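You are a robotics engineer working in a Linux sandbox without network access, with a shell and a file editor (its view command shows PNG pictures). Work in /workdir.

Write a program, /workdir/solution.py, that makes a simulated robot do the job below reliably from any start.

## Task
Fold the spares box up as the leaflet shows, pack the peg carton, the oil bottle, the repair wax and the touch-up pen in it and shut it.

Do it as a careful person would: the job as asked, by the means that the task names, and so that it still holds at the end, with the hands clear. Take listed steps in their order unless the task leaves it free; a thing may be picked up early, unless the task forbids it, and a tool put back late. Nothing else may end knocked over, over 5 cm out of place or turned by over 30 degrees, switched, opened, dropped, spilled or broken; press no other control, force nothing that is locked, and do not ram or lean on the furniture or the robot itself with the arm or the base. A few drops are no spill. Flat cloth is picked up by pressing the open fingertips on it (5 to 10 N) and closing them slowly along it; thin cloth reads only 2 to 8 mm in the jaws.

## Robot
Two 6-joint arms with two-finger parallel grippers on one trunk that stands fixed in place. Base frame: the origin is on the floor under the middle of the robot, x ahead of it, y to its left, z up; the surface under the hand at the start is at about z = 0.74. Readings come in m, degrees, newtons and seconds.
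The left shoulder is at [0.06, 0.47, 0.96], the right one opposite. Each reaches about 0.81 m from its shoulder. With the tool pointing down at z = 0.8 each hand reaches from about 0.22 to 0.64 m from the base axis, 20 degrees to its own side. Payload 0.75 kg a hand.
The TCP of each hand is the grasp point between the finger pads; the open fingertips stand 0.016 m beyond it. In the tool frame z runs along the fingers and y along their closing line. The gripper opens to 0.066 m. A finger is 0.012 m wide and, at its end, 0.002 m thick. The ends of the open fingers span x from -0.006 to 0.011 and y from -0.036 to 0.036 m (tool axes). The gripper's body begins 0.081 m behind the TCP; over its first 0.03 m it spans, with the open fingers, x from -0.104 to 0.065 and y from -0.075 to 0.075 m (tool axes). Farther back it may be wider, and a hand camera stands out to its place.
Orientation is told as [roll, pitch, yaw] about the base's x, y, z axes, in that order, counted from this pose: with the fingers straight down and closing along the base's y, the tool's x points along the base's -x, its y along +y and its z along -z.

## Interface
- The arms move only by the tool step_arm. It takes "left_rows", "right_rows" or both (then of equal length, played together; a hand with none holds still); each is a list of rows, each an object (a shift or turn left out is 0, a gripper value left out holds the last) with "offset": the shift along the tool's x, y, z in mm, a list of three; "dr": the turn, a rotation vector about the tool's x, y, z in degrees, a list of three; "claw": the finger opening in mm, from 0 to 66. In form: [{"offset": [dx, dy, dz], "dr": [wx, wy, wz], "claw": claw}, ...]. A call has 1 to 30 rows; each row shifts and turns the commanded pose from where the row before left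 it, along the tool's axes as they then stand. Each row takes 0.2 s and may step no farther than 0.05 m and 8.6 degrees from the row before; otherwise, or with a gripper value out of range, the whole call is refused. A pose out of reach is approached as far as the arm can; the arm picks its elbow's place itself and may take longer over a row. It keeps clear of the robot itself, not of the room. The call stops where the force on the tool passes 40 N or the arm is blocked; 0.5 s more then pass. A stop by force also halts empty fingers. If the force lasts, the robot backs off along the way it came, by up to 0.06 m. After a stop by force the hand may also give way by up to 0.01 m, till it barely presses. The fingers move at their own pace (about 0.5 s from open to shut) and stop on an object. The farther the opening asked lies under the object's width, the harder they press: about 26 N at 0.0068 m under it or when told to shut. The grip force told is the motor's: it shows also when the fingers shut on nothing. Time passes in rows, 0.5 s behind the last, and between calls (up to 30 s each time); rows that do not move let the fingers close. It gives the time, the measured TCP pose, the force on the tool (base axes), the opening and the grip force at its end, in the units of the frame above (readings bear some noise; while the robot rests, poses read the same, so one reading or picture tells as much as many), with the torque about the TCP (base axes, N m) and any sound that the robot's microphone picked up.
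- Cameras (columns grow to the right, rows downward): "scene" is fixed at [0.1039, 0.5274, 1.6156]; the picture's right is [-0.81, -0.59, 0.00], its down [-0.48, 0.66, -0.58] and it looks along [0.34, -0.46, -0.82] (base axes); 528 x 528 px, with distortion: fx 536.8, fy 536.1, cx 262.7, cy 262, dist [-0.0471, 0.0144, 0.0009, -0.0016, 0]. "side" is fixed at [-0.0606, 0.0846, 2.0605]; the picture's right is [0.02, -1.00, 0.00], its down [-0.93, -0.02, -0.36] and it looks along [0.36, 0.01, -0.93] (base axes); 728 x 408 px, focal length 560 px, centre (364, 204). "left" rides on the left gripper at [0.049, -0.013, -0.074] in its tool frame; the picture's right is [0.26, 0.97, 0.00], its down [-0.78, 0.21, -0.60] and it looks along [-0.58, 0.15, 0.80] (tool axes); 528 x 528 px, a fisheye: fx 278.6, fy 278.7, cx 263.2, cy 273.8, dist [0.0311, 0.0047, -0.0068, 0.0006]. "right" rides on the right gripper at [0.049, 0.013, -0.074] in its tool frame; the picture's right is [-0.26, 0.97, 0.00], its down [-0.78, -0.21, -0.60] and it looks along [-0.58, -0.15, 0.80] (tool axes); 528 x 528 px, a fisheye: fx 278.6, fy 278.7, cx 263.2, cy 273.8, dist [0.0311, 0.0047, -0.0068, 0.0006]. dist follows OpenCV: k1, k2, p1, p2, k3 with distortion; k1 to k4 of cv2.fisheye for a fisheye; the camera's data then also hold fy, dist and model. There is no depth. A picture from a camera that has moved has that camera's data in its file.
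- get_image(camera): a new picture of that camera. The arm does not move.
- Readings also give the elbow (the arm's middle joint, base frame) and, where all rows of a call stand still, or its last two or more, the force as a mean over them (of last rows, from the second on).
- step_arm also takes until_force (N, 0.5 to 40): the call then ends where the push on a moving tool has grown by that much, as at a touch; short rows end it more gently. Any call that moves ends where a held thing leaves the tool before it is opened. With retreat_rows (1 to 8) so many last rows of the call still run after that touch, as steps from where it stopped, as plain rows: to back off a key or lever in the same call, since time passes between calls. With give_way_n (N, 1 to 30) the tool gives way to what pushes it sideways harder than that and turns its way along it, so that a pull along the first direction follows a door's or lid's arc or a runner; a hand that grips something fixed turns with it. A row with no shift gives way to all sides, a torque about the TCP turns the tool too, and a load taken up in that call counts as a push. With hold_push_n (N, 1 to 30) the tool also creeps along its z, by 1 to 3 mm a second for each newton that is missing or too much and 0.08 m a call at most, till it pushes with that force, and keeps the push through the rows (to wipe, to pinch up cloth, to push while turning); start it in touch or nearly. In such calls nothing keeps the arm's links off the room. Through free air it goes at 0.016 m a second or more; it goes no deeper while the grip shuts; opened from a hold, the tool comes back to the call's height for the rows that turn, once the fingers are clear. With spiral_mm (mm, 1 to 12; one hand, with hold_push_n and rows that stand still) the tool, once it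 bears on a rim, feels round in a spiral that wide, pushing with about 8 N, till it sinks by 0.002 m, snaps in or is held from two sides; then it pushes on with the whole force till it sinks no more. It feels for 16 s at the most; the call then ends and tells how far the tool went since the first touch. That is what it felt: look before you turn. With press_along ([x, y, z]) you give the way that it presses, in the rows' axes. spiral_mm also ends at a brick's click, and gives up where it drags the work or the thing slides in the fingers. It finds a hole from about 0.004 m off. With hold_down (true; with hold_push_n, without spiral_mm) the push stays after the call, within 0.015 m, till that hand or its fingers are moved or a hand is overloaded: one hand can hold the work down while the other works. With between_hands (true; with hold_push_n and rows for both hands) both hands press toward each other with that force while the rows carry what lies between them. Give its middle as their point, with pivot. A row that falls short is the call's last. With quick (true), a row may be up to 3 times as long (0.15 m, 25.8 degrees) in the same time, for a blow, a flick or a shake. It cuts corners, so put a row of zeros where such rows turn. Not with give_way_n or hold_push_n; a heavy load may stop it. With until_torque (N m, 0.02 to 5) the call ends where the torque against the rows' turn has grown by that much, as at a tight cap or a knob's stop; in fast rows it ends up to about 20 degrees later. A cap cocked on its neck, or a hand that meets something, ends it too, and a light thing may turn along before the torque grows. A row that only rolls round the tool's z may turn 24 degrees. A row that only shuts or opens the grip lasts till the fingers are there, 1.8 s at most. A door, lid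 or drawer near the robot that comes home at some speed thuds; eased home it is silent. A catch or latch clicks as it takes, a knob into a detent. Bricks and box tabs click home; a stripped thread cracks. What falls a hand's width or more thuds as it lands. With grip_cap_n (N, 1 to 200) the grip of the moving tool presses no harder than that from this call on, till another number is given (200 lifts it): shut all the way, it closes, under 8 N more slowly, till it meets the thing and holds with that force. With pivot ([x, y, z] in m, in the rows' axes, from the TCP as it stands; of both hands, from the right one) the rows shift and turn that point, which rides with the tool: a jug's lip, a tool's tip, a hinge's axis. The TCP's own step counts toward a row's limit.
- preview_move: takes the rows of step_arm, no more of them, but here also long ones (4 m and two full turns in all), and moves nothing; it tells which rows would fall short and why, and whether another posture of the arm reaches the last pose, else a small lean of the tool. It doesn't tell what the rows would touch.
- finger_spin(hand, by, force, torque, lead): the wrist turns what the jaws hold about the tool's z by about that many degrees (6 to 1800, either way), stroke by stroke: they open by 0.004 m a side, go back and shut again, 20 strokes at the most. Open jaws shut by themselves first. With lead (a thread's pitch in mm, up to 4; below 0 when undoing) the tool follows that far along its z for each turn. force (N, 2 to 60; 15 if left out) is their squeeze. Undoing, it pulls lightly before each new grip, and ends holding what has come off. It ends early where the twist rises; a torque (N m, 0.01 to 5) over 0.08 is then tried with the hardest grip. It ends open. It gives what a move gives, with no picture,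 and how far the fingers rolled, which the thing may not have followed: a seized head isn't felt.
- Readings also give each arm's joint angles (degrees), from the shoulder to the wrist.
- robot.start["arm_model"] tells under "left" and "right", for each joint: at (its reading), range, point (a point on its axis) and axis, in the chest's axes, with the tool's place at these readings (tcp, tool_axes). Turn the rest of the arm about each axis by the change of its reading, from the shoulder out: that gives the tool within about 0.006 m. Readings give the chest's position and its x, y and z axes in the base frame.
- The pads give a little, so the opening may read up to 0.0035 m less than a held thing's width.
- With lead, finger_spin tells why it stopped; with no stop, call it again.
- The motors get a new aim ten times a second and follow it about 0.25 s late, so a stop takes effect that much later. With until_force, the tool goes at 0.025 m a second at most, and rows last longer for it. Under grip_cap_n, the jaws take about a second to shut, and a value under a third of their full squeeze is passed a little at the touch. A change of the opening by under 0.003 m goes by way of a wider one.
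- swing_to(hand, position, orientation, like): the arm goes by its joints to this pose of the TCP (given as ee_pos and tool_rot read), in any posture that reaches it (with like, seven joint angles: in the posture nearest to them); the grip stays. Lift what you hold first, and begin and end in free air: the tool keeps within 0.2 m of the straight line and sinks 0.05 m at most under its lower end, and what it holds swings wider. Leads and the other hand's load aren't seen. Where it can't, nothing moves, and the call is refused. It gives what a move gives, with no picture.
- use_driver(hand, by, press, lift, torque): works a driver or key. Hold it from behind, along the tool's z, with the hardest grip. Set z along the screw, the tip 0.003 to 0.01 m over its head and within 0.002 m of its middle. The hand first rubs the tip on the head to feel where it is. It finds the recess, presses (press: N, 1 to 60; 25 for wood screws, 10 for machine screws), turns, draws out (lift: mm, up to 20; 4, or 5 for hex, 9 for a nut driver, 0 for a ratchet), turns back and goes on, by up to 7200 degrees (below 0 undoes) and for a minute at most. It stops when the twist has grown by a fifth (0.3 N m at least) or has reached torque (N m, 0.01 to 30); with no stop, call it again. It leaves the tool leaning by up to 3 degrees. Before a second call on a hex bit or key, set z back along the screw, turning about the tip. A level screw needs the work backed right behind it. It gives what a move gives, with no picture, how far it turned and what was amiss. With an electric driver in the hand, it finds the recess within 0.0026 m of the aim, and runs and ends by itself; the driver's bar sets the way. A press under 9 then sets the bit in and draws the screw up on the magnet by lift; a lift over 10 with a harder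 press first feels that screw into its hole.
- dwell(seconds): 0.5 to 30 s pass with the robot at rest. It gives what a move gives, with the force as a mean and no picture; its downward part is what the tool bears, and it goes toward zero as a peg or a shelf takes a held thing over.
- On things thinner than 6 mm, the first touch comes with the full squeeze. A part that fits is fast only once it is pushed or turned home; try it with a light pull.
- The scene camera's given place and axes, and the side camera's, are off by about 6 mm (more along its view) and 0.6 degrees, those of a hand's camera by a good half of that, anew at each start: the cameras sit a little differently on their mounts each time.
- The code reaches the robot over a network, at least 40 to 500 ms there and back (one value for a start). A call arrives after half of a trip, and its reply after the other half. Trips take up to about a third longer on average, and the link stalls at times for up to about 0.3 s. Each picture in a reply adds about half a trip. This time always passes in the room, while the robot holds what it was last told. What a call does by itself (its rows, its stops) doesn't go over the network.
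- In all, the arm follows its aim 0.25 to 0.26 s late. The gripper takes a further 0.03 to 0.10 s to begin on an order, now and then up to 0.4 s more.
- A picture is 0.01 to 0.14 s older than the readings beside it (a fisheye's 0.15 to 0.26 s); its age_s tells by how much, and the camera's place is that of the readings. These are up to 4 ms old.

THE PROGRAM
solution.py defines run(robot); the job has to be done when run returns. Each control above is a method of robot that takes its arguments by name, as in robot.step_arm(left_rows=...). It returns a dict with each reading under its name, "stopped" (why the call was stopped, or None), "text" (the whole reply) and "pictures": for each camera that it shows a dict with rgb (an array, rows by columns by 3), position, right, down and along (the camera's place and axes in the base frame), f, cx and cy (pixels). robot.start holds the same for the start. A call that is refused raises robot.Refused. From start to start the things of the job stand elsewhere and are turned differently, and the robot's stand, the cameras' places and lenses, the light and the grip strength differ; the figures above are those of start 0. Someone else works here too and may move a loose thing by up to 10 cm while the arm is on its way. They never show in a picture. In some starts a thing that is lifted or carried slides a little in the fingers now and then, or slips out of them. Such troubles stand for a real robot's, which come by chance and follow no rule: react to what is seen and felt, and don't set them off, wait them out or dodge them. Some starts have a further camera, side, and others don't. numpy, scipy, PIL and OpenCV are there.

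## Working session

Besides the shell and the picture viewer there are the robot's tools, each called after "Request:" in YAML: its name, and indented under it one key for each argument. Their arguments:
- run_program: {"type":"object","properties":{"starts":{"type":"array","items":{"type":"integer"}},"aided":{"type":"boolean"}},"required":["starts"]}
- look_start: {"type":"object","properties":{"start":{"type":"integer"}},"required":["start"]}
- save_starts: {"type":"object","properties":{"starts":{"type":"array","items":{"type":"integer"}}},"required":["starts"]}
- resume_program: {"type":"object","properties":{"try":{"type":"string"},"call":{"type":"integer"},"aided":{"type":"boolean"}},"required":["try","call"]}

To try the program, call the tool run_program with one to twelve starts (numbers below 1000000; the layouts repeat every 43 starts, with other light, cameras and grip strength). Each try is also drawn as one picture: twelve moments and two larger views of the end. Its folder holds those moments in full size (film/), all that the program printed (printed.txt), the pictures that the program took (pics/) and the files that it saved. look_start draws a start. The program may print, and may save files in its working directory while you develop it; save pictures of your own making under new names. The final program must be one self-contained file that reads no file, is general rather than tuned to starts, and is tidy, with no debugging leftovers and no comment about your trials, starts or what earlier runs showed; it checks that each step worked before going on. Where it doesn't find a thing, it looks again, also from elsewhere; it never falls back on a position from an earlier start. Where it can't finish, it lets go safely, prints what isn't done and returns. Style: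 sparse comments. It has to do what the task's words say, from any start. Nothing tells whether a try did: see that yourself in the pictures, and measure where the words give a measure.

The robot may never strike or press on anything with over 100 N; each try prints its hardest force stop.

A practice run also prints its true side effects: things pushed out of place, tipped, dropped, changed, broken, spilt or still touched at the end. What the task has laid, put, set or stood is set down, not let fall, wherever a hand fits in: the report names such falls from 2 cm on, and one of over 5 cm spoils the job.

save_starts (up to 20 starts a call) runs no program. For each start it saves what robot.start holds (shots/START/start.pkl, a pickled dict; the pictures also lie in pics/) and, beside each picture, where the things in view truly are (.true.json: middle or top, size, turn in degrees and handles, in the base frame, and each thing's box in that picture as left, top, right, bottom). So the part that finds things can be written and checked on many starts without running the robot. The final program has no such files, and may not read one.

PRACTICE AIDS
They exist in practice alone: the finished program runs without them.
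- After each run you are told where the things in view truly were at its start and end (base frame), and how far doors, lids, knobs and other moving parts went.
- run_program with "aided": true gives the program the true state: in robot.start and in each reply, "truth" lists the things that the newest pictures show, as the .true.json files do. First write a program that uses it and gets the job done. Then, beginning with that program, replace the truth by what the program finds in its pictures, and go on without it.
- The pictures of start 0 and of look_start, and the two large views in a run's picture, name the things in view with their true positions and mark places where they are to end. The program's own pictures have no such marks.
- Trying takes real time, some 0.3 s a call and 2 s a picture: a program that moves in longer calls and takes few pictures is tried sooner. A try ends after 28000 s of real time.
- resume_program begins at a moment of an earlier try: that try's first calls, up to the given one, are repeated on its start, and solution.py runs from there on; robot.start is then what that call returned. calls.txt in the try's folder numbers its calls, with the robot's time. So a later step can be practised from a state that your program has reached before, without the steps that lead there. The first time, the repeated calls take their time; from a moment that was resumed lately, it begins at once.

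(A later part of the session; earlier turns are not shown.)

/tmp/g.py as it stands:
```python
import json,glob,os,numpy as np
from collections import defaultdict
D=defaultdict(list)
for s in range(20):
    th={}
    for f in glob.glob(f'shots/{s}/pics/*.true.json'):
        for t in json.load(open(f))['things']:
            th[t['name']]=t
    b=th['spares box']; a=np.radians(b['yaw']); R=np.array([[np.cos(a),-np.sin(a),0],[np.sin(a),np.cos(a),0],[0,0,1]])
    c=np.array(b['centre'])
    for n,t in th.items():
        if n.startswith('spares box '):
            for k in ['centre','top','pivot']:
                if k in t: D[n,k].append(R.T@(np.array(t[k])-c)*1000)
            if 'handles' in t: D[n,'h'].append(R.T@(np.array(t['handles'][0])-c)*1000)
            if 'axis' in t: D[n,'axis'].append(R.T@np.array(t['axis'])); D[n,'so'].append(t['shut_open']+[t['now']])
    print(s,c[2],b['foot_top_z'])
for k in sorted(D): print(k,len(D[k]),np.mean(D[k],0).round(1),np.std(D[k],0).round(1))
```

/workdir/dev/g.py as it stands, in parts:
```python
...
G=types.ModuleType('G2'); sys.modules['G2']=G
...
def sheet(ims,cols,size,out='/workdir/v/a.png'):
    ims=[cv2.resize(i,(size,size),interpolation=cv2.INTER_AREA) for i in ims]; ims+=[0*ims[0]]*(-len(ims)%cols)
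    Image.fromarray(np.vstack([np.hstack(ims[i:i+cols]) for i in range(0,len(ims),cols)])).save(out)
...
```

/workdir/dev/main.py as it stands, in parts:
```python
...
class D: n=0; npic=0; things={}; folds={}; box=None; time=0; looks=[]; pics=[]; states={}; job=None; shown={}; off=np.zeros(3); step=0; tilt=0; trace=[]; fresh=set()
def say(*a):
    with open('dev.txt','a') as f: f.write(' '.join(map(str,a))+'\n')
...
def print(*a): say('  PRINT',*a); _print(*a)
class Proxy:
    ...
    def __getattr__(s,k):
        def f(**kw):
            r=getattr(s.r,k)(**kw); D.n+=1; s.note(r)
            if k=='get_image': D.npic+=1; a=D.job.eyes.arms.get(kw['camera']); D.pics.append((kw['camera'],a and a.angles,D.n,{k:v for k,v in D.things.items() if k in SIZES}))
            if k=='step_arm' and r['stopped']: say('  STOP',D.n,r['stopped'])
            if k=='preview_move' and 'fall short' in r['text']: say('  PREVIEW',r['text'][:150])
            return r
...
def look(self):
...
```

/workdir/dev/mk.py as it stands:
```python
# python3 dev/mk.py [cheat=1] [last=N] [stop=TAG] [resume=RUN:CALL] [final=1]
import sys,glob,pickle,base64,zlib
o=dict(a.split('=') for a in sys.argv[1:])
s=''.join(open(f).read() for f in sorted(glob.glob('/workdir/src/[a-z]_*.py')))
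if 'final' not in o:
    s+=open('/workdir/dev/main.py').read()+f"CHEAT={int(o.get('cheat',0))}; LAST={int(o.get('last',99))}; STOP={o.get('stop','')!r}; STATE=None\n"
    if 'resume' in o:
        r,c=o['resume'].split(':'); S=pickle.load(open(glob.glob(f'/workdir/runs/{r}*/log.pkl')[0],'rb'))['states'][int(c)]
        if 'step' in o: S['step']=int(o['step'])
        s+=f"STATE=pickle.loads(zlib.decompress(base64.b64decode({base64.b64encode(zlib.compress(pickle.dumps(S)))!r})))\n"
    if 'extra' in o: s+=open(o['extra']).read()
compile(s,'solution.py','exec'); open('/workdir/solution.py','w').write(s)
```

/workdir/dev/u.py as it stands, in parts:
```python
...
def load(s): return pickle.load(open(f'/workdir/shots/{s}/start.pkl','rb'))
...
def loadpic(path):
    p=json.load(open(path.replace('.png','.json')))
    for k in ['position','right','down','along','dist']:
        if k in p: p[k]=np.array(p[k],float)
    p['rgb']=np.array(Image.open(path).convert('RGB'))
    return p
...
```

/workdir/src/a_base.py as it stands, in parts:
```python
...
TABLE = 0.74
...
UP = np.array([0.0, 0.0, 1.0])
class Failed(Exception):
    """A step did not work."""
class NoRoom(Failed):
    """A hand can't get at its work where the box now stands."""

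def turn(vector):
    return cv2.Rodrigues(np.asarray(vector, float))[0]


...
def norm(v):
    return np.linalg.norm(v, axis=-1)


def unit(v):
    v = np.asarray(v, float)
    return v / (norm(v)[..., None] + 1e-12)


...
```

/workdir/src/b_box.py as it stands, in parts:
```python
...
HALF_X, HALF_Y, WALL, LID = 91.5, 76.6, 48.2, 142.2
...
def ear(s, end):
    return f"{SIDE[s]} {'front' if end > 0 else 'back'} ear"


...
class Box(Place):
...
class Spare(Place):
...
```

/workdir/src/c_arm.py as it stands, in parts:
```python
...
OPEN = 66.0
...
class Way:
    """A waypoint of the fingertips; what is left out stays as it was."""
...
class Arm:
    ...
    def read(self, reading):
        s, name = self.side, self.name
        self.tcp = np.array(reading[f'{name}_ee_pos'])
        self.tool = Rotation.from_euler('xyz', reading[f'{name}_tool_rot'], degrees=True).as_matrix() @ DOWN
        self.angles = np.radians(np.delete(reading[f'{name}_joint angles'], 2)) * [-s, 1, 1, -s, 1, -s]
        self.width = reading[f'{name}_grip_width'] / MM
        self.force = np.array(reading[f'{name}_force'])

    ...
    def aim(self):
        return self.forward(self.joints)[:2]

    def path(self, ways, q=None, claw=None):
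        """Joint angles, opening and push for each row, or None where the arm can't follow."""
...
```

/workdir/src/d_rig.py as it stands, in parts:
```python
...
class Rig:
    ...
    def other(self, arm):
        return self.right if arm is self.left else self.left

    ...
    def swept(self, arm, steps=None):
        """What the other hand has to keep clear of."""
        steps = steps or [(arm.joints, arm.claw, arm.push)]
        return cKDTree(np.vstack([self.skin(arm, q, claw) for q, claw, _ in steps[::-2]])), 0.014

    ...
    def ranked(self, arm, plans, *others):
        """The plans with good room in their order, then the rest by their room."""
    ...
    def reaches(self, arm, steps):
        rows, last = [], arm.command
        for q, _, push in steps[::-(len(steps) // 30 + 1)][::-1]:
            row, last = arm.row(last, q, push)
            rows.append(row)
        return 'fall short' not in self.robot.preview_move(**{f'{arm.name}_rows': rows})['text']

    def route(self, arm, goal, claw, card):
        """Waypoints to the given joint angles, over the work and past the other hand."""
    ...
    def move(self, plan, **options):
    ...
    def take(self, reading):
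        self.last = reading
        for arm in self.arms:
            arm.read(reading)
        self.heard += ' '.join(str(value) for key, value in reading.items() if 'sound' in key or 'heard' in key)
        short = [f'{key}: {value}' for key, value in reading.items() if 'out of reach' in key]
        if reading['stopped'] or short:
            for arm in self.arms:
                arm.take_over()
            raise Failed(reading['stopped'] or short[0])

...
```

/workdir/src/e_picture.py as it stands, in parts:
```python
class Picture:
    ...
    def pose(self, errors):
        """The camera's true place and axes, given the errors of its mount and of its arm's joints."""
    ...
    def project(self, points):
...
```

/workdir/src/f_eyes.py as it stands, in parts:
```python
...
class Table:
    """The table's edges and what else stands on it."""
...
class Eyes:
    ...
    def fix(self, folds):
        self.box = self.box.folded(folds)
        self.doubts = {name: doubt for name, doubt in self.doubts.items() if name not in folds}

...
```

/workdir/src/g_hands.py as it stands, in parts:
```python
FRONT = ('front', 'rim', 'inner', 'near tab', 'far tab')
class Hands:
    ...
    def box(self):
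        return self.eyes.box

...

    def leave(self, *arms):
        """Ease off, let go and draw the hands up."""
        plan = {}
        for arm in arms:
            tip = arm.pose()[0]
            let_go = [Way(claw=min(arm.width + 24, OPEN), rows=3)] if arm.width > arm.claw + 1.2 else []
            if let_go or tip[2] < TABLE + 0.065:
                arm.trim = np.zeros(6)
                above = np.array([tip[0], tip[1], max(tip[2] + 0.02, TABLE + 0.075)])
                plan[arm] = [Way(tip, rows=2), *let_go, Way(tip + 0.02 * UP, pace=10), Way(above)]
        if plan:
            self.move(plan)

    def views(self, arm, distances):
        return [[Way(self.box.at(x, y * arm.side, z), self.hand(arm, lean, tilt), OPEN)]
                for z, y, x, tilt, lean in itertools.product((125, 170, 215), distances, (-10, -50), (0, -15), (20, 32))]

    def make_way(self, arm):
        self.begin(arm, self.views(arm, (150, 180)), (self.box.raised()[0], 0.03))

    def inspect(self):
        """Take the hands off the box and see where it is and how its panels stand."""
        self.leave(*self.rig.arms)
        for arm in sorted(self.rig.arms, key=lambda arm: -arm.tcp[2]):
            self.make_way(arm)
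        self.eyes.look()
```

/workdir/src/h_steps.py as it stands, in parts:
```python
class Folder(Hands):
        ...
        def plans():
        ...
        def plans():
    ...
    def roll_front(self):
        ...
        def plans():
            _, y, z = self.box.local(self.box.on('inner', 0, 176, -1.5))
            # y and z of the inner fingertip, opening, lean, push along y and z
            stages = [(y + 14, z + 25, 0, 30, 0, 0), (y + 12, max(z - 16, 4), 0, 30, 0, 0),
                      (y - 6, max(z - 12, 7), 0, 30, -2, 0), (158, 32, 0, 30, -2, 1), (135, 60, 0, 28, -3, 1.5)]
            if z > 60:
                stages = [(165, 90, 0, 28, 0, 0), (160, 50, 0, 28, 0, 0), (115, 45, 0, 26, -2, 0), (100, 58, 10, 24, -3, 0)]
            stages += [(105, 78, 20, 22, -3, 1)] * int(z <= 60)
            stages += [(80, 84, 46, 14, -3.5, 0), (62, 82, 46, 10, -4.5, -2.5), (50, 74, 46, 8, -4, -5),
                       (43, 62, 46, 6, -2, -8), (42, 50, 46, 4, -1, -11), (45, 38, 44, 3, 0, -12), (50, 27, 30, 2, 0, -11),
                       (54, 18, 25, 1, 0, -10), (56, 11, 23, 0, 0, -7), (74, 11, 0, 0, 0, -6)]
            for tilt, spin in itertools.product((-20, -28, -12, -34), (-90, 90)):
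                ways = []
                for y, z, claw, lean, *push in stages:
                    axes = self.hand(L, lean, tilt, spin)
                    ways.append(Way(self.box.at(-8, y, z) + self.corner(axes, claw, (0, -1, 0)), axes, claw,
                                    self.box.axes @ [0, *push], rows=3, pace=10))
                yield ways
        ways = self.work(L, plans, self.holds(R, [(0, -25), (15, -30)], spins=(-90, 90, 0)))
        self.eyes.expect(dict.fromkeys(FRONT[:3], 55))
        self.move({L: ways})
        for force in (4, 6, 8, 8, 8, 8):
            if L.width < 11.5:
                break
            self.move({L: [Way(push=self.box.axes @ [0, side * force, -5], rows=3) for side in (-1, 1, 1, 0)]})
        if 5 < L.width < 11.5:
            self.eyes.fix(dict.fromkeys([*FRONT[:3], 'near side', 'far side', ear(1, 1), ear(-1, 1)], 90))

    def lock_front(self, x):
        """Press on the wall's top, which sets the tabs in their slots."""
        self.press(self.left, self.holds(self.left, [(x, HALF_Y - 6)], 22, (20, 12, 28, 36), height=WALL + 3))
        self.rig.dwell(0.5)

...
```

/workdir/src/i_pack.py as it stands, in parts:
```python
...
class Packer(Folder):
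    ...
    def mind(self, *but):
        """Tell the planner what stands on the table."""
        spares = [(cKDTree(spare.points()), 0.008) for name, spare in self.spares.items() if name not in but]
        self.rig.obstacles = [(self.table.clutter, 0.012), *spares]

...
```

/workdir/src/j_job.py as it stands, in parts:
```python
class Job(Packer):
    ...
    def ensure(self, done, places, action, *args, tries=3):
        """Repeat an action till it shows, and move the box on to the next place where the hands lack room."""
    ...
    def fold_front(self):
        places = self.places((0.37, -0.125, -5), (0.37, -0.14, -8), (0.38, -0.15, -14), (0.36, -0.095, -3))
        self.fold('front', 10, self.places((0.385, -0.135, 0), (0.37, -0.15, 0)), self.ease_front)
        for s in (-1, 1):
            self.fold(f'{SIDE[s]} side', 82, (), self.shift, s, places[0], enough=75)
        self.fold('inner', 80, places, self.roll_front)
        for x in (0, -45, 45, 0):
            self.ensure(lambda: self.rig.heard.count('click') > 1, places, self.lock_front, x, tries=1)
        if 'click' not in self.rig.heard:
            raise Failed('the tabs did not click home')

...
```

View /workdir/v/a.png

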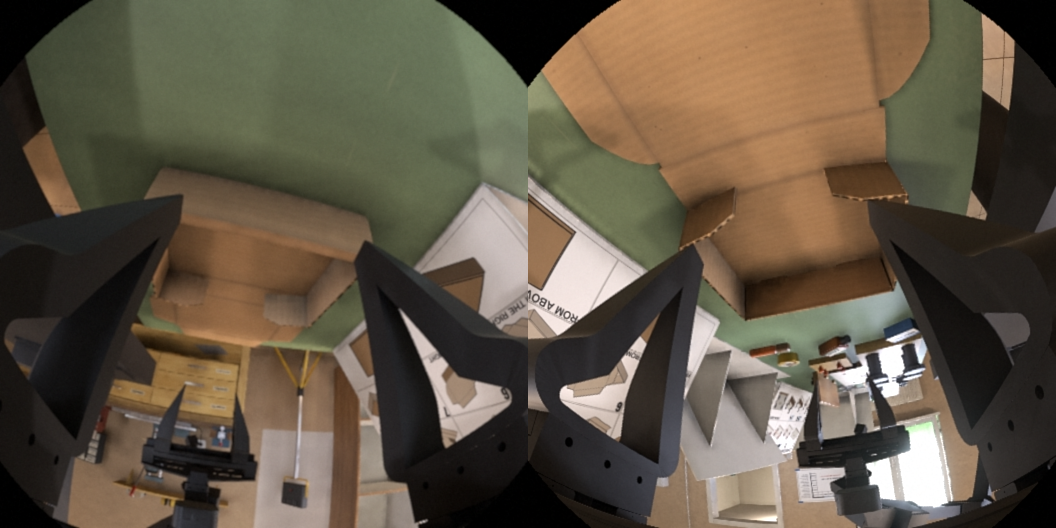

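```bash
cd /workdir && cat > dev/ed.py <<'E'
import glob
def sub(old,new,n=1):
    hits=[(f,open(f).read()) for f in glob.glob('/workdir/src/*.py')+['/workdir/dev/main.py']]
    hits=[(f,s) for f,s in hits if old in s]
    assert sum(s.count(old) for f,s in hits)==n,(old[:60],[(f,s.count(old)) for f,s in hits])
    for f,s in hits: open(f,'w').write(s.replace(old,new))
def method(name,new,file=None):
    import re
    hits=[]
    for f in glob.glob(f'/workdir/src/{file or ""}*.py'):
        s=open(f).read()
        for m in re.finditer(r'^( *)def '+name+r'\(.*\n(?:(?:\1 .*)?\n)*',s,re.M): hits.append((f,s,m))
    assert len(hits)==1,(name,[h[0] for h in hits])
    f,s,m=hits[0]; tail=m.group(0)[len(m.group(0).rstrip('\n')):]
    open(f,'w').write(s[:m.start()]+(new.strip('\n')+tail if new else '')+s[m.end():])
E
cd dev; python3 - <<'E'
from ed import *
method('leave','''
    def leave(self, *arms):
        """Ease off, let go and draw the hands up."""
        plan = {}
        for arm in arms:
            tip, axes = arm.pose()
            let_go = [Way(claw=min(arm.width + 24, OPEN), rows=3)] if arm.width > arm.claw + 1.2 else []
            if not let_go and tip[2] > TABLE + 0.065:
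                continue
            arm.trim = np.zeros(6)
            home = unit(arm.shoulder - tip)
            for start, way in itertools.product((tip, tip + 0.004 * home, arm.aim()[0]), (UP, UP - axes[:, 2], UP + home)):
                ways = [Way(start, rows=2), *let_go, Way(start + way / way[2] * 0.02, pace=10),
                        Way(start + way / way[2] * max(0.02, TABLE + 0.075 - start[2]))]
                if arm.path(ways):
                    plan[arm] = ways
                    break
        if plan:
            self.move(plan)
''')
sub("""(56, 11, 23, 0, 0, -7), (74, 11, 0, 0, 0, -6)]
""","""(56, 11, 23, 0, 0, -7), (74, 11, 0, 0, 0, -6)]
            if z < 10:
                stages = [(56, 70, 36, 0, 0, 0), (56, 18, 36, 0, 0, 0), (74, 18, 0, 0, 0, 0)]
""")
sub("""        if 5 < L.width < 11.5:
            self.eyes.fix(dict.fromkeys([*FRONT[:3], 'near side', 'far side', ear(1, 1), ear(-1, 1)], 90))
""","""        if not 5 < L.width < 11.5:
            raise Failed('the inner wall did not come home')
        self.eyes.fix(dict.fromkeys([*FRONT[:3], 'near side', 'far side', ear(1, 1), ear(-1, 1)], 90))
        # The inner finger stays on the wall and strokes its tabs down to their slots.
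        spot, push = L.pose()[0] + self.box.axes[:, 1] * 0.005, self.box.axes @ [0, 7, -5]
        self.move({L: [Way(push=push, rows=3), Way(spot, claw=18, push=push, rows=4),
                       Way(np.r_[spot[:2], TABLE + 0.003], push=push, rows=4)]})
""")
sub("""        for x in (0, -45, 45, 0):
            self.ensure(lambda: self.rig.heard.count('click') > 1, places, self.lock_front, x, tries=1)
        if 'click' not in self.rig.heard:
""","""        for action, *args in [(self.lock_front, 0), (self.roll_front,), (self.lock_front, -40), (self.lock_front, 40)] * 2:
            self.ensure(lambda: self.rig.heard.count('click') > 1, places, action, *args, tries=1)
        if 'click' not in self.rig.heard:
""")
sub("[(x, HALF_Y - 6)]","[(x, HALF_Y - 5)]")
E
cd ..; python3 dev/mk.py cheat=1 resume=047_start16:298
```

```text
(no output)
```

Request:
resume_program:
  try: "047_start16"
  call: 298
  aided: true

```text
start 16: the program ran to its end; ended at 620 s after 20 calls; force stops 0; side effects: none; picture: runs/048_start16/film.png
truly, at the start (base frame, m): spares box middle [0.39, -0.015, 0.741], turned 166.0 degrees; peg carton middle [0.272, 0.236, 0.753], turned 25.0 degrees; spares box inside top [0.39, -0.017, 0.743], turned 166.0 degrees; oil bottle middle [0.418, 0.223, 0.753], turned -143.0 degrees; repair wax middle [0.542, 0.26, 0.751], turned 44.0 degrees; touch-up pen middle [0.552, 0.176, 0.748], turned 179.0 degrees; screw-in leg middle [0.35, 0.325, 0.789], turned -90.0 degrees; screw-in leg middle [0.35, 0.412, 0.789], turned -90.0 degrees; screw-in leg middle [0.26, 0.325, 0.789], turned -90.0 degrees; screw-in leg middle [0.26, 0.412, 0.789], turned -90.0 degrees; orange locking pin middle [0.44, 0.365, 0.759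], turned -90.0 degrees; orange locking pin middle [0.44, 0.415, 0.759], turned -90.0 degrees; orange locking pin middle [0.49, 0.365, 0.759], turned -90.0 degrees; orange locking pin middle [0.49, 0.415, 0.759], turned -90.0 degrees; spares box right back ear middle [0.254, -0.084, 0.741], turned to 0.0 degrees (shut 90.0, open 0.0); spares box right side middle [0.278, 0.013, 0.741], turned to 0.0 degrees (shut 90.0, open 0.0)
truly, at the end (base frame, m): spares box middle [0.377, -0.112, 0.742], turned 172.0 degrees; peg carton middle [0.272, 0.236, 0.753], turned 25.0 degrees; spares box inside top [0.377, -0.114, 0.743], turned 172.0 degrees; oil bottle middle [0.418, 0.223, 0.753], turned -143.0 degrees; repair wax middle [0.542, 0.26, 0.751], turned 44.0 degrees; touch-up pen middle [0.552, 0.176, 0.748], turned 179.0 degrees; spares box wall top middle [0.387, -0.039, 0.79], turned to 79.9 degrees (shut 90.0, open 0.0); spares box right front ear middle [0.325, -0.031, 0.766], turned to 89.6 degrees (shut 90.0, open 0.0); spares box front wall middle [0.387, -0.036, 0.766], turned to 89.5 degrees (shut 90.0, open 0.0); spares box inner wall middle [0.387, -0.043, 0.767], turned to 99.1 degrees (shut 90.0, open 0.0); spares box right back ear middle [0.302, -0.179, 0.766], turned to 82.0 degrees (shut 90.0, open 0.0); spares box lid middle [0.351, -0.306, 0.741], turned to 0.0 degrees (shut 90.0, open 0.0); spares box right lid wing middle [0.246, -0.295, 0.742], turned to 1.1 degrees (shut 90.0, open 0.0); spares box back wall middle [0.364, -0.212, 0.742], turned to -0.0 degrees (shut 90.0, open 0.0); spares box left front ear middle [0.449, -0.048, 0.766], turned to 89.6 degrees (shut 90.0, open 0.0); spares box right side middle [0.286, -0.1, 0.766], turned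 to 88.7 degrees (shut 90.0, open 0.0)
truly, parts that move: spares box right back ear turns from 90 (shut) to 0 (open) degrees: 0 at the start, -22.9 to 143.4 on the way, 82 at the end; spares box right side turns from 90 (shut) to 0 (open) degrees: 0 at the start, 0 to 144.3 on the way, 88.7 at the end; spares box lid turns from 90 (shut) to 0 (open) degrees: 0 at the start, -0.1 to 0 on the way, 0 at the end; spares box lid flap turns from 90 (shut) to 0 (open) degrees: 0 at the start, 0 to 0.2 on the way, 0.2 at the end; spares box left lid wing turns from 90 (shut) to 0 (open) degrees: 0 at the start, 0 to 1.4 on the way, 1.1 at the end; spares box right lid wing turns from 90 (shut) to 0 (open) degrees: 0 at the start, 0 to 1.4 on the way, 1.1 at the end; spares box back wall turns from 90 (shut) to 0 (open) degrees: -0 at the start, -1.2 to 7.9 on the way, -0 at the end; spares box left side turns from 90 (shut) to 0 (open) degrees: 0 at the start, 0 to 141.8 on the way, 88.7 at the end
Stopped: right hand out of reach, approached as far as the arm can: row 16 (row 16: the arm can't take that pose from this posture; short by 0.008 m and 3.0 degrees). Not done: fold front, fold back, fold lid, pack spares, shut lid
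```

```bash
cd /workdir && cat runs/048_start16/dev.txt | cut -c1-200; cut -c1-170 runs/048_start16/trace.txt
```

```text
== fold_front cpu1
roll_front
  PRINT Stopped: right hand out of reach, approached as far as the arm can: row 16 (row 16: the arm can't take that pose from this posture; short by 0.008 m and 3.0 degrees). Not done: fold front, fol
END t620 cpu8 nbe82 ns89 lid0 flap0 fw1 nw1 back-0 fs89 fbe77 front90 ffe90 inner99 rim80 nfe90
roll_front
#300 t568 L-8,152,122 aim-9,151,125 w65.9 F0,-1,0|R-10,-147,128 aim-10,-150,125 w65.7 F-2,-1,0|B369,-125,-5,0 
#302 t578 L-8,152,123 aim-9,151,125 w65.9 F0,1,0|R1,-15,40 aim1,-21,37 w0.0 F2,1,-1|B369,-125,-5,0 
#303 t580 L-8,152,124 aim-9,151,125 w65.9 F0,0,-1|R-1,-16,9 aim1,-21,7 w0.0 F0,1,13|B369,-125,-5,0 
#306 t586 L0,193,43 aim-2,190,45 w0.0 F0,0,0|R-1,-16,9 aim1,-21,7 w0.0 F1,0,14|B369,-125,-5,0 
#307 t593 L-9,69,51 aim-5,69,57 w46.0 F-1,4,4|R-3,-15,8 aim-1,-18,7 w0.0 F0,0,14|B371,-128,-6,0 
#308 t598 L-16,71,8 aim-6,77,12 w8.4 F-3,1,3|R-3,-16,8 aim0,-19,7 w0.0 F-1,1,13|B371,-127,-7,0 
#309 t601 L-7,76,3 aim-19,65,3 w18.6 F0,-7,11|R-4,-26,8 aim-1,-29,7 w0.0 F0,0,13|B374,-117,-8,0 
#310 t604 L-4,70,72 aim-6,68,75 w18.2 F1,-2,0|R-5,-31,78 aim-3,-34,75 w0.0 F-1,0,0|B374,-109,-8,0 
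#312 t609 L-17,136,121 aim-20,134,125 w65.9 F1,-1,0|R-5,-31,79 aim-3,-34,75 w0.0 F-1,0,0|B374,-109,-8,0 
#314 t613 L-17,136,122 aim-18,136,121 w65.9 F0,-1,0|R139,-129,171 aim139,-128,171 w65.9 F3,0,-2|B374,-109,-8,0 
#316 t616 L-62,140,220 aim-60,142,215 w65.9 F0,0,-1|R139,-129,171 aim139,-128,171 w65.9 F2,0,-1|B374,-109,-8,0 
#318 t620 L-62,140,220 aim-60,142,215 w65.9 F0,0,-1|R-44,-179,222 aim-43,-178,215 w65.9 F0,0,1|B374,-109,-8,0 
```

```bash
cd /workdir/dev; python3 - <<'E'
from ed import *
sub("""        # The inner finger stays on the wall and strokes its tabs down to their slots.
        spot, push = L.pose()[0] + self.box.axes[:, 1] * 0.005, self.box.axes @ [0, 7, -5]
        self.move({L: [Way(push=push, rows=3), Way(spot, claw=18, push=push, rows=4),
                       Way(np.r_[spot[:2], TABLE + 0.003], push=push, rows=4)]})
""","""        # With a lighter squeeze, stroke the tabs down to their slots.
        spot = L.pose()[0]
        self.move({L: [Way(spot, claw=7, push=-5 * UP, rows=3), Way(np.r_[spot[:2], TABLE], push=-15 * UP, rows=4),
                       Way(claw=14, push=-10 * UP, rows=3), Way(claw=30, rows=2)]})
""")
sub('''

def turn(vector):''','''

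class FellShort(Failed):
    """An arm did not get to the pose it was sent to."""


def turn(vector):''')
sub("raise Failed(reading['stopped'] or short[0])","raise FellShort(short[0]) if short else Failed(reading['stopped'])")
method('begin','''
    def begin(self, arm, plans, card, *others, tries=3):
        """Bring the hand to the start of the best plan, and return the rest of that plan."""
        for _, index, steps in itertools.islice(self.ranked(arm, plans, self.swept(self.other(arm)), *others), 8):
            ways = self.route(arm, *steps[0][:2], card)
            if ways and self.reaches(arm, arm.path(ways) + steps):
                try:
                    self.move({arm: ways})
                    return plans[index][1:]
                except FellShort:
                    if not tries:
                        raise
                return self.begin(arm, plans, card, *others, tries=tries - 1)
        raise NoRoom(f'the {arm.name} hand has no free way')
''','d_')
method('inspect','''
    def inspect(self):
        """Take the hands off the box and see where it is and how its panels stand."""
        for tries in (2, 1, 0):
            try:
                self.leave(*self.rig.arms)
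                for arm in sorted(self.rig.arms, key=lambda arm: -arm.tcp[2], reverse=tries == 1):
                    self.make_way(arm)
                return self.eyes.look()
            except Failed:
                if not tries:
                    raise
''')
sub("""            if k=='step_arm' and r['stopped']""","""            if k=='step_arm' and 'out of reach' in r['text']: say('  SHORT',D.n,[r[a+'_joint angles'] for a in('left','right') if a+' hand out' in r['text']])
            if k=='step_arm' and r['stopped']""")
E
cd ..; python3 dev/mk.py cheat=1 resume=047_start16:298
```

```text
(no output)
```

Request:
resume_program:
  try: "047_start16"
  call: 298
  aided: true

```text
start 16: the program ran to its end; ended at 1507 s after 437 calls; force stops 1, the hardest at 40 N; side effects: none; picture: runs/049_start16/film.png
truly, at the start (base frame, m): spares box middle [0.39, -0.015, 0.741], turned 166.0 degrees; peg carton middle [0.272, 0.236, 0.753], turned 25.0 degrees; spares box inside top [0.39, -0.017, 0.743], turned 166.0 degrees; oil bottle middle [0.418, 0.223, 0.753], turned -143.0 degrees; repair wax middle [0.542, 0.26, 0.751], turned 44.0 degrees; touch-up pen middle [0.552, 0.176, 0.748], turned 179.0 degrees; screw-in leg middle [0.35, 0.325, 0.789], turned -90.0 degrees; screw-in leg middle [0.35, 0.412, 0.789], turned -90.0 degrees; screw-in leg middle [0.26, 0.325, 0.789], turned -90.0 degrees; screw-in leg middle [0.26, 0.412, 0.789], turned -90.0 degrees; orange locking pin middle [0.44, 0.365, 0.759], turned -90.0 degrees; orange locking pin middle [0.44, 0.415, 0.759], turned -90.0 degrees; orange locking pin middle [0.49, 0.365, 0.759], turned -90.0 degrees; orange locking pin middle [0.49, 0.415, 0.759], turned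 -90.0 degrees; spares box right back ear middle [0.254, -0.084, 0.741], turned to 0.0 degrees (shut 90.0, open 0.0); spares box right side middle [0.278, 0.013, 0.741], turned to 0.0 degrees (shut 90.0, open 0.0)
truly, at the end (base frame, m): spares box middle [0.418, -0.076, 0.741], turned -163.0 degrees; peg carton middle [0.436, -0.113, 0.756], turned -78.0 degrees; spares box inside top [0.418, -0.078, 0.743], turned -163.0 degrees; oil bottle middle [0.373, -0.094, 0.756], turned 107.0 degrees; repair wax middle [0.412, -0.042, 0.754], turned 34.0 degrees; touch-up pen middle [0.466, -0.039, 0.751], turned 106.0 degrees; spares box lid flap middle [0.435, -0.134, 0.923], turned to 65.7 degrees (shut 90.0, open 0.0); spares box lid middle [0.445, -0.165, 0.849], turned to 50.4 degrees (shut 90.0, open 0.0); spares box right lid wing middle [0.357, -0.173, 0.848], turned to 90.0 degrees (shut 90.0, open 0.0); spares box left lid wing middle [0.521, -0.122, 0.848], turned to 95.0 degrees (shut 90.0, open 0.0); spares box wall top middle [0.396, -0.006, 0.789], turned to 92.8 degrees (shut 90.0, open 0.0); spares box right back ear middle [0.378, -0.166, 0.766], turned to 88.4 degrees (shut 90.0, open 0.0); spares box back wall middle [0.445, -0.164, 0.76], turned to 50.7 degrees (shut 90.0, open 0.0); spares box front wall middle [0.395, -0.003, 0.766], turned to 89.4 degrees (shut 90.0, open 0.0); spares box inner wall middle [0.397, -0.01, 0.766], turned to 86.3 degrees (shut 90.0, open 0.0); spares box left back ear middle [0.501, -0.127, 0.765], turned to 89.4 degrees (shut 90.0, open 0.0)
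truly, parts that move: spares box right back ear turns from 90 (shut) to 0 (open) degrees: 0 at the start, 0 to 172 on the way, 88.4 at the end; spares box right side turns from 90 (shut) to 0 (open) degrees: 0 at the start, 0 to 89.6 on the way, 89.6 at the end; spares box inner wall turns from 90 (shut) to 0 (open) degrees: 0.2 at the start, 0.2 to 109.2 on the way, 86.3 at the end; spares box wall top turns from 90 (shut) to 0 (open) degrees: 1.2 at the start, 1.2 to 92.8 on the way, 92.8 at the end; spares box front wall turns from 90 (shut) to 0 (open) degrees: 9.9 at the start, 9.9 to 90.5 on the way, 89.4 at the end; spares box lid turns from 90 (shut) to 0 (open) degrees: -0 at the start, -5.5 to 86.4 on the way, 50.4 at the end; spares box right front ear turns from 90 (shut) to 0 (open) degrees: 87.4 at the start, 87.4 to 96.7 on the way, 89.6 at the end; spares box back wall turns from 90 (shut) to 0 (open) degrees: -0 at the start, -0.3 to 91.1 on the way, 50.7 at the end
wring: stopped in row 10 (left hand): the force on the tool passed its limit at 40 N (the readings are from after the stop); the commanded pose is now the measured one
bend: the hands have no room side by side
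pack: the left hand has no way to carry the peg carton
pack: the left hand has no way to carry the peg carton
pack: the oil bottle is not where it seemed
pack: the left hand has no way to carry the touch-up pen
Stopped: the lid does not stay shut. Not done: shut lid
```

```bash
cd /workdir; cat runs/049_start16/dev.txt | cut -c1-200
```

```text
== fold_front cpu1
roll_front
  PREVIEW right hand would fall short: row 9 (row 9: the arm can't take that pose from this posture; short by 0.007 m and 2.0 degrees; another posture of the ar
    #318 t613 p4 B373,-132,-6 d1.4,-0.8,0.5 a0.72 front90/90 rim90/80 inner90/99 fs90/89? ffe90/90 ns90/89? nfe90/90 nbe81/82
== fold_back cpu8
pinch_ear 1 -1
    #338 t660 p8 B376,-137,-7 d1.3,-0.2,-0.2 a0.72 fbe102/100
pinch_ear -1 -1
    #357 t704 p12 B376,-135,-7 d1.1,-0.1,0.6 a0.71 fbe99/100 nbe97/101
raise_back
    #373 t750 p15 B376,-133,-7 d1.2,0.1,0.6 a0.59 back39/40
== fold_lid cpu14
bend far wing
    #395 t815 p19 B378,-137,-8 d0.8,0.3,-0.3 a0.58 flap0/-4 fw79/78 nbe100/100
wring far wing
  STOP 400 stopped in row 10 (left hand): the force on the tool passed its limit at 40 N (the readings are from after the stop); the commanded pose is now the measured one
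  PRINT wring: stopped in row 10 (left hand): the force on the tool passed its limit at 40 N (the readings are from after the stop); the commanded pose is now the measured one
    #408 t839 p22 B379,-136,-8 d1.5,0.3,-0.2 a0.56 fbe96/99?
wring far wing
    #427 t887 p26 B379,-141,-7 d1.7,0.2,-0.2 a0.60 back35/37 fw94/95
bend near wing
  PRINT bend: the hands have no room side by side
    #434 t893 p29 B379,-140,-7 d1.9,0.3,-0.2 a0.60
bring 390,-80,18
    #444 t911 p32 B391,-80,19 d0.4,0.5,0.3 a0.56 fs90/92? fbe100/99?
bend near wing
    #466 t976 p36 B392,-82,19 d-0.0,0.8,0.8 a0.56 rim90/83 inner90/96 nw81/77
wring near wing
    #487 t1032 p40 B392,-85,19 d0.5,1.1,0.2 a0.56 nw96/93
bend flap
    #507 t1086 p44 B393,-85,19 d0.4,0.9,0.3 a0.63 back30/30 flap76/78 fbe102/98 nbe97/100
== pack_spares cpu24
pack peg carton
  PRINT pack: the left hand has no way to carry the peg carton
    #523 t1108 p52 B393,-85,19 d0.6,1.0,0.4 a0.61 fbe98/98? nw91/93
bring 390,-80,18
    #533 t1124 p55 B393,-85,19 d0.5,1.0,0.6 a0.62
pack peg carton
  PRINT pack: the left hand has no way to carry the peg carton
    #540 t1132 p58 B393,-85,19 d0.4,0.7,0.6 a0.61
bring 380,-65,22
    #550 t1147 p61 B382,-66,23 d-0.2,0.4,0.6 a0.62 flap79/78
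pack peg carton
    #568 t1187 p66 B385,-71,23 d0.5,0.1,-0.0 a0.61
pack repair wax
    #585 t1220 p71 B385,-71,23 d-0.3,1.1,-0.1 a0.60
pack oil bottle
    #603 t1257 p76 B380,-72,24 d-0.0,0.1,0.8 a0.59 fbe101/98? nbe99/100
pack oil bottle
  PRINT pack: the oil bottle is not where it seemed
    #626 t1302 p84 B380,-72,24 d0.1,0.0,0.8 a0.59
pack touch-up pen
  PRINT pack: the left hand has no way to carry the touch-up pen
    #633 t1310 p87 B380,-72,24 d0.1,0.0,0.8 a0.58
bring 390,-80,18
    #643 t1325 p90 B389,-78,18 d0.5,1.4,0.1 a0.62
pack touch-up pen
    #660 t1358 p95 B393,-76,18 d0.9,0.4,0.2 a0.62 fs90/89?
== shut_lid cpu52
shut
    #685 t1407 p99 B394,-75,18 d-2.5,1.4,0.1 a0.29 LOOKFAIL back89/51 lid92/50 flap87/81 fbe102/89 nbe101/90
    CHEAT
shut
    #708 t1450 p103 B398,-75,17 d-7.8,0.0,-0.2 a0.12 LOOKFAIL rim90/92 inner90/87 back89/51 lid92/50 flap87/81 fbe89/89 nbe90/89
    CHEAT
shut
    #731 t1494 p107 B406,-72,18 d-8.8,0.3,0.3 a0.09 LOOKFAIL back89/51 lid92/50 flap87/66 nw90/90
    CHEAT
  PRINT Stopped: the lid does not stay shut. Not done: shut lid
END t1507 cpu76 nbe88 ns90 lid50 flap66 fw95 nw90 back51 fs91 fbe89 front89 ffe90 inner86 rim93 nfe90
```

View /workdir/runs/049_start16/film.png

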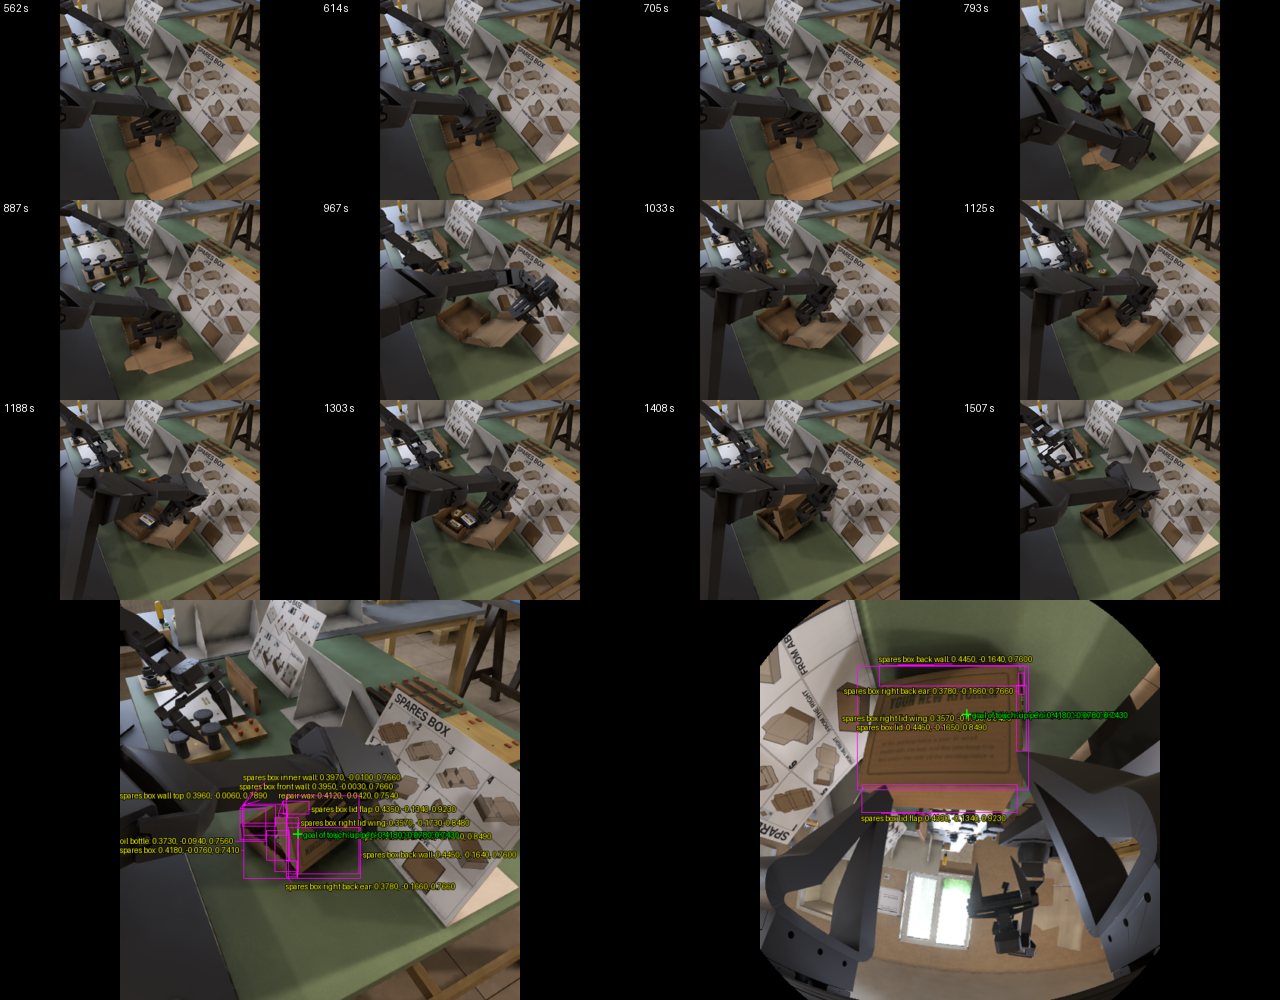

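```bash
cd /workdir && grep -A17 "^shut" runs/049_start16/trace.txt | head -17 | cut -c1-150; grep -m1 -A4 "^wring" runs/049_start16/trace.txt | cut -c1-150; grep click runs/049_start16/trace.txt | cut -c1-150; grep -E "^[0-9]+ " runs/045*/printed.txt | cut -c1-150
```

```text
shut
#662 t1363 L-18,150,127 aim-17,149,125 w65.9 F0,1,0|R-8,-151,124 aim-9,-150,125 w65.9 F1,0,-1|B392,-77,17,0 
#664 t1368 L-3,71,85 aim-1,69,85 w0.0 F-1,0,-1|R-8,-151,124 aim-9,-150,125 w65.9 F0,1,-1|B392,-77,17,0 
#665 t1370 L-3,71,52 aim-1,69,55 w0.0 F0,0,8|R-8,-151,124 aim-9,-150,125 w65.9 F0,1,-1|B392,-77,17,0 
#668 t1376 L-2,74,51 aim-1,70,55 w0.0 F-1,0,5|R3,-237,7 aim3,-238,5 w0.0 F-2,-2,7|B392,-78,17,0 
#669 t1381 L-2,75,50 aim-1,70,55 w0.0 F-1,1,5|R0,20,102 aim2,20,106 w0.0 F0,0,0|B392,-78,17,0 
#670 t1383 L0,93,93 aim2,92,90 w0.0 F0,0,0|R1,20,102 aim2,20,106 w0.0 F1,1,0|B392,-78,17,0 
#671 t1385 L0,92,93 aim2,91,90 w0.0 F0,0,0|R1,25,91 aim2,24,96 w0.0 F0,0,1|B392,-77,17,0 
#672 t1387 L-3,60,82 aim0,58,82 w0.0 F0,3,-1|R0,24,91 aim0,26,96 w0.0 F0,-3,3|B394,-78,17,0 
#673 t1388 L-3,61,67 aim0,60,66 w0.0 F0,2,-1|R1,26,80 aim0,30,86 w0.0 F1,0,1|B394,-78,17,0 
#674 t1390 L-4,68,57 aim-1,66,58 w0.0 F0,2,-1|R0,31,71 aim-1,34,75 w0.0 F-1,-1,1|B395,-79,17,0 
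#675 t1392 L-5,70,64 aim-1,72,58 w0.0 F0,0,-1|R0,34,61 aim-1,36,64 w0.0 F-1,-1,1|B395,-79,17,0 
#676 t1394 L-2,130,95 aim-1,129,90 w0.0 F1,0,0|R0,34,61 aim-1,36,64 w0.0 F-1,-2,0|B395,-79,17,0 
#677 t1397 L-3,128,95 aim-2,127,90 w0.0 F0,0,0|R1,35,60 aim-2,36,54 w0.0 F-5,-5,22|B396,-77,17,0 
#678 t1399 L-3,128,95 aim-2,127,90 w0.0 F0,0,1|R3,32,78 aim1,35,80 w0.0 F2,1,0|B396,-77,17,0 
#680 t1404 L-13,155,125 aim-12,152,125 w65.9 F0,-1,-1|R2,33,78 aim1,35,80 w0.0 F1,0,0|B396,-77,17,0 
#682 t1407 L-13,154,126 aim-12,152,125 w65.9 F1,-1,1|R-10,-149,125 aim-12,-148,125 w65.7 F0,-1,-1|B396,-77,17,0 
wring far wing
#397 t819 L-10,161,121 aim-12,159,125 w65.9 F0,-1,-1|R-11,-148,128 aim-10,-150,125 w65.5 F-1,0,1|B377,-138,-8,0 
#399 t825 L7,75,57 aim6,74,65 w35.9 F2,-2,0|R-11,-147,128 aim-10,-150,125 w65.5 F0,0,0|B377,-138,-8,0 
#400 t828 L7,71,4 aim7,71,4 w8.2 F2,-3,2|R-10,-149,128 aim-11,-149,127 w65.5 F-1,1,0|B377,-136,-8,0 
#401 t832 L7,72,76 aim7,71,75 w32.3 F-1,4,0|R-10,-149,128 aim-11,-149,127 w65.5 F0,0,-1|B377,-136,-8,0 
#309 t601 L-12,75,3 aim-17,74,0 w29.8 F1,-1,8|R-4,-12,8 aim-1,-15,7 w0.0 F-1,0,13|B371,-131,-7,0 click, click
690 start|L2,81,58 F0,-1,1|R0,-233,148 F2,1,0|B382,-69,18,0 front89 inner92 rim88 flap80 ns91 fs91 fw97 nw99 nbe92 back26 fbe92  
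718 up|L0,72,54 F-1,2,13|R-1,20,103 F2,0,0|B383,-71,18,0 lid61 back91 ffe90  
722 ready|L0,90,85 F0,1,-1|R-1,23,94 F2,0,0|B382,-68,18,0 lid66  
725 tuck|L-4,58,77 F0,1,-2|R-1,22,95 F1,-1,3|B384,-69,18,0 flap114  
726 down|L-6,64,61 F0,1,-1|R-2,29,83 F2,0,0|B385,-72,18,0 flap110 lid73  
728 down|L-5,68,56 F-1,1,0|R0,32,73 F0,-2,3|B386,-74,19,0 flap100 lid80  
730 down|L-6,75,55 F0,0,-1|R-2,35,61 F1,1,0|B386,-74,19,0 flap94 lid86  
734 down|L-2,133,88 F-1,0,0|R-1,36,51 F1,1,0|B386,-74,19,0 flap89 lid91  
736 down|L-2,133,88 F0,0,0|R-2,33,49 F0,1,3|B386,-74,19,0 flap86 lid94 back89  
740 eased|L-2,133,88 F0,0,0|R-1,35,51 F0,0,0|B386,-74,19,0   
743 eased|L-1,133,88 F0,0,-1|R-1,37,63 F0,0,0|B386,-74,19,0   
748 shut|L-1,133,88 F-1,0,0|R-46,-99,111 F1,1,-1|B386,-74,19,0   
769 later|L-1,133,88 F-1,0,-1|R-46,-99,112 F0,0,0|B386,-74,19,0   
```

```bash
cd /workdir/dev && cat >> g.py <<'E'
class Run:
    def __init__(s,name):
        s.d=glob.glob(f'/workdir/runs/{name}')[0]; s.log=L=pickle.load(open(s.d+'/log.pkl','rb')); s.states=L['states']; s.looks=L['looks']
        s.files=sorted(glob.glob(s.d+'/pics/*.png'),key=lambda f:int(os.path.basename(f).split('_')[0]))[-len(L['pics']):]
        s.errors=next(iter(s.states.values()))['errors'] if s.states else None; s.off=next(iter(s.states.values()))['off'] if s.states else 0
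    def pic(s,i,settle=True):
        name,ang,n,things=s.log['pics'][i]; a=G.Arm(name,s.log['start']) if ang is not None else None
        if a: a.angles=ang
        assert name in s.files[i]
        d=u.loadpic(s.files[i]); p=G.Picture(name,d,a); p.raw=d['rgb']; p.n=n; p.things=things
        if settle: p.position,p.axes=p.pose(s.errors[name])
        return p
    def job(s,call):
        import dry
        S=s.states[call]; j=G.Job(dry.Rb(s.log['start'])); j.rig.t=0; j.eyes.errors=S['errors']; j.eyes.box=G.Box(*S['box']); j.eyes.doubts=dict(S['doubts']); j.spares={k:G.Spare(*v) for k,v in S['spares'].items()}
        j.table=G.Table.__new__(G.Table); j.table.__dict__=S['table']; j.rig.heard=S['heard']; j.mind()
        for a,v in zip(j.rig.arms,S['arms']): a.__dict__.update(v)
        return j
def crop(p,c,r=.06,im=None,size=200):
    uv=p.project(np.array(c,float)); k=r*p.focal[0]/np.linalg.norm(p.position-c)
    M=np.array([[2*k/size,0,uv[0]-k],[0,2*k/size,uv[1]-k]])
    return cv2.warpAffine(p.raw if im is None else im,M,(size,size),flags=cv2.INTER_CUBIC|cv2.WARP_INVERSE_MAP)
E
export OMP_NUM_THREADS=1 OPENBLAS_NUM_THREADS=1; python3 - <<'E'
from g import *
r=Run('049*'); print([(i,x[0][0],x[2]) for i,x in enumerate(r.log['pics']) if 44<=i<95 and x[0]=='left'])
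sheet([r.pic(i).raw for i in (44,48,61,62,66,71,72,90,91,92,93,74)],4,400)
print({k:(v['size']) for k,v in r.log['pics'][-1][3].items()})
E
```

```text
[(44, 'l', 510), (48, 'l', 516), (49, 'l', 521), (52, 'l', 531), (55, 'l', 538), (58, 'l', 548), (61, 'l', 553), (62, 'l', 560), (63, 'l', 566), (66, 'l', 571), (67, 'l', 577), (68, 'l', 583), (71, 'l', 588), (72, 'l', 595), (73, 'l', 601), (76, 'l', 606), (77, 'l', 609), (78, 'l', 612), (79, 'l', 615), (80, 'l', 618), (81, 'l', 624), (84, 'l', 631), (87, 'l', 641), (90, 'l', 646), (91, 'l', 652), (92, 'l', 658)]
{'peg carton': [0.066, 0.044, 0.026], 'oil bottle': [0.082, 0.034, 0.026], 'repair wax': [0.052, 0.052, 0.023], 'touch-up pen': [0.092, 0.019, 0.017]}
```

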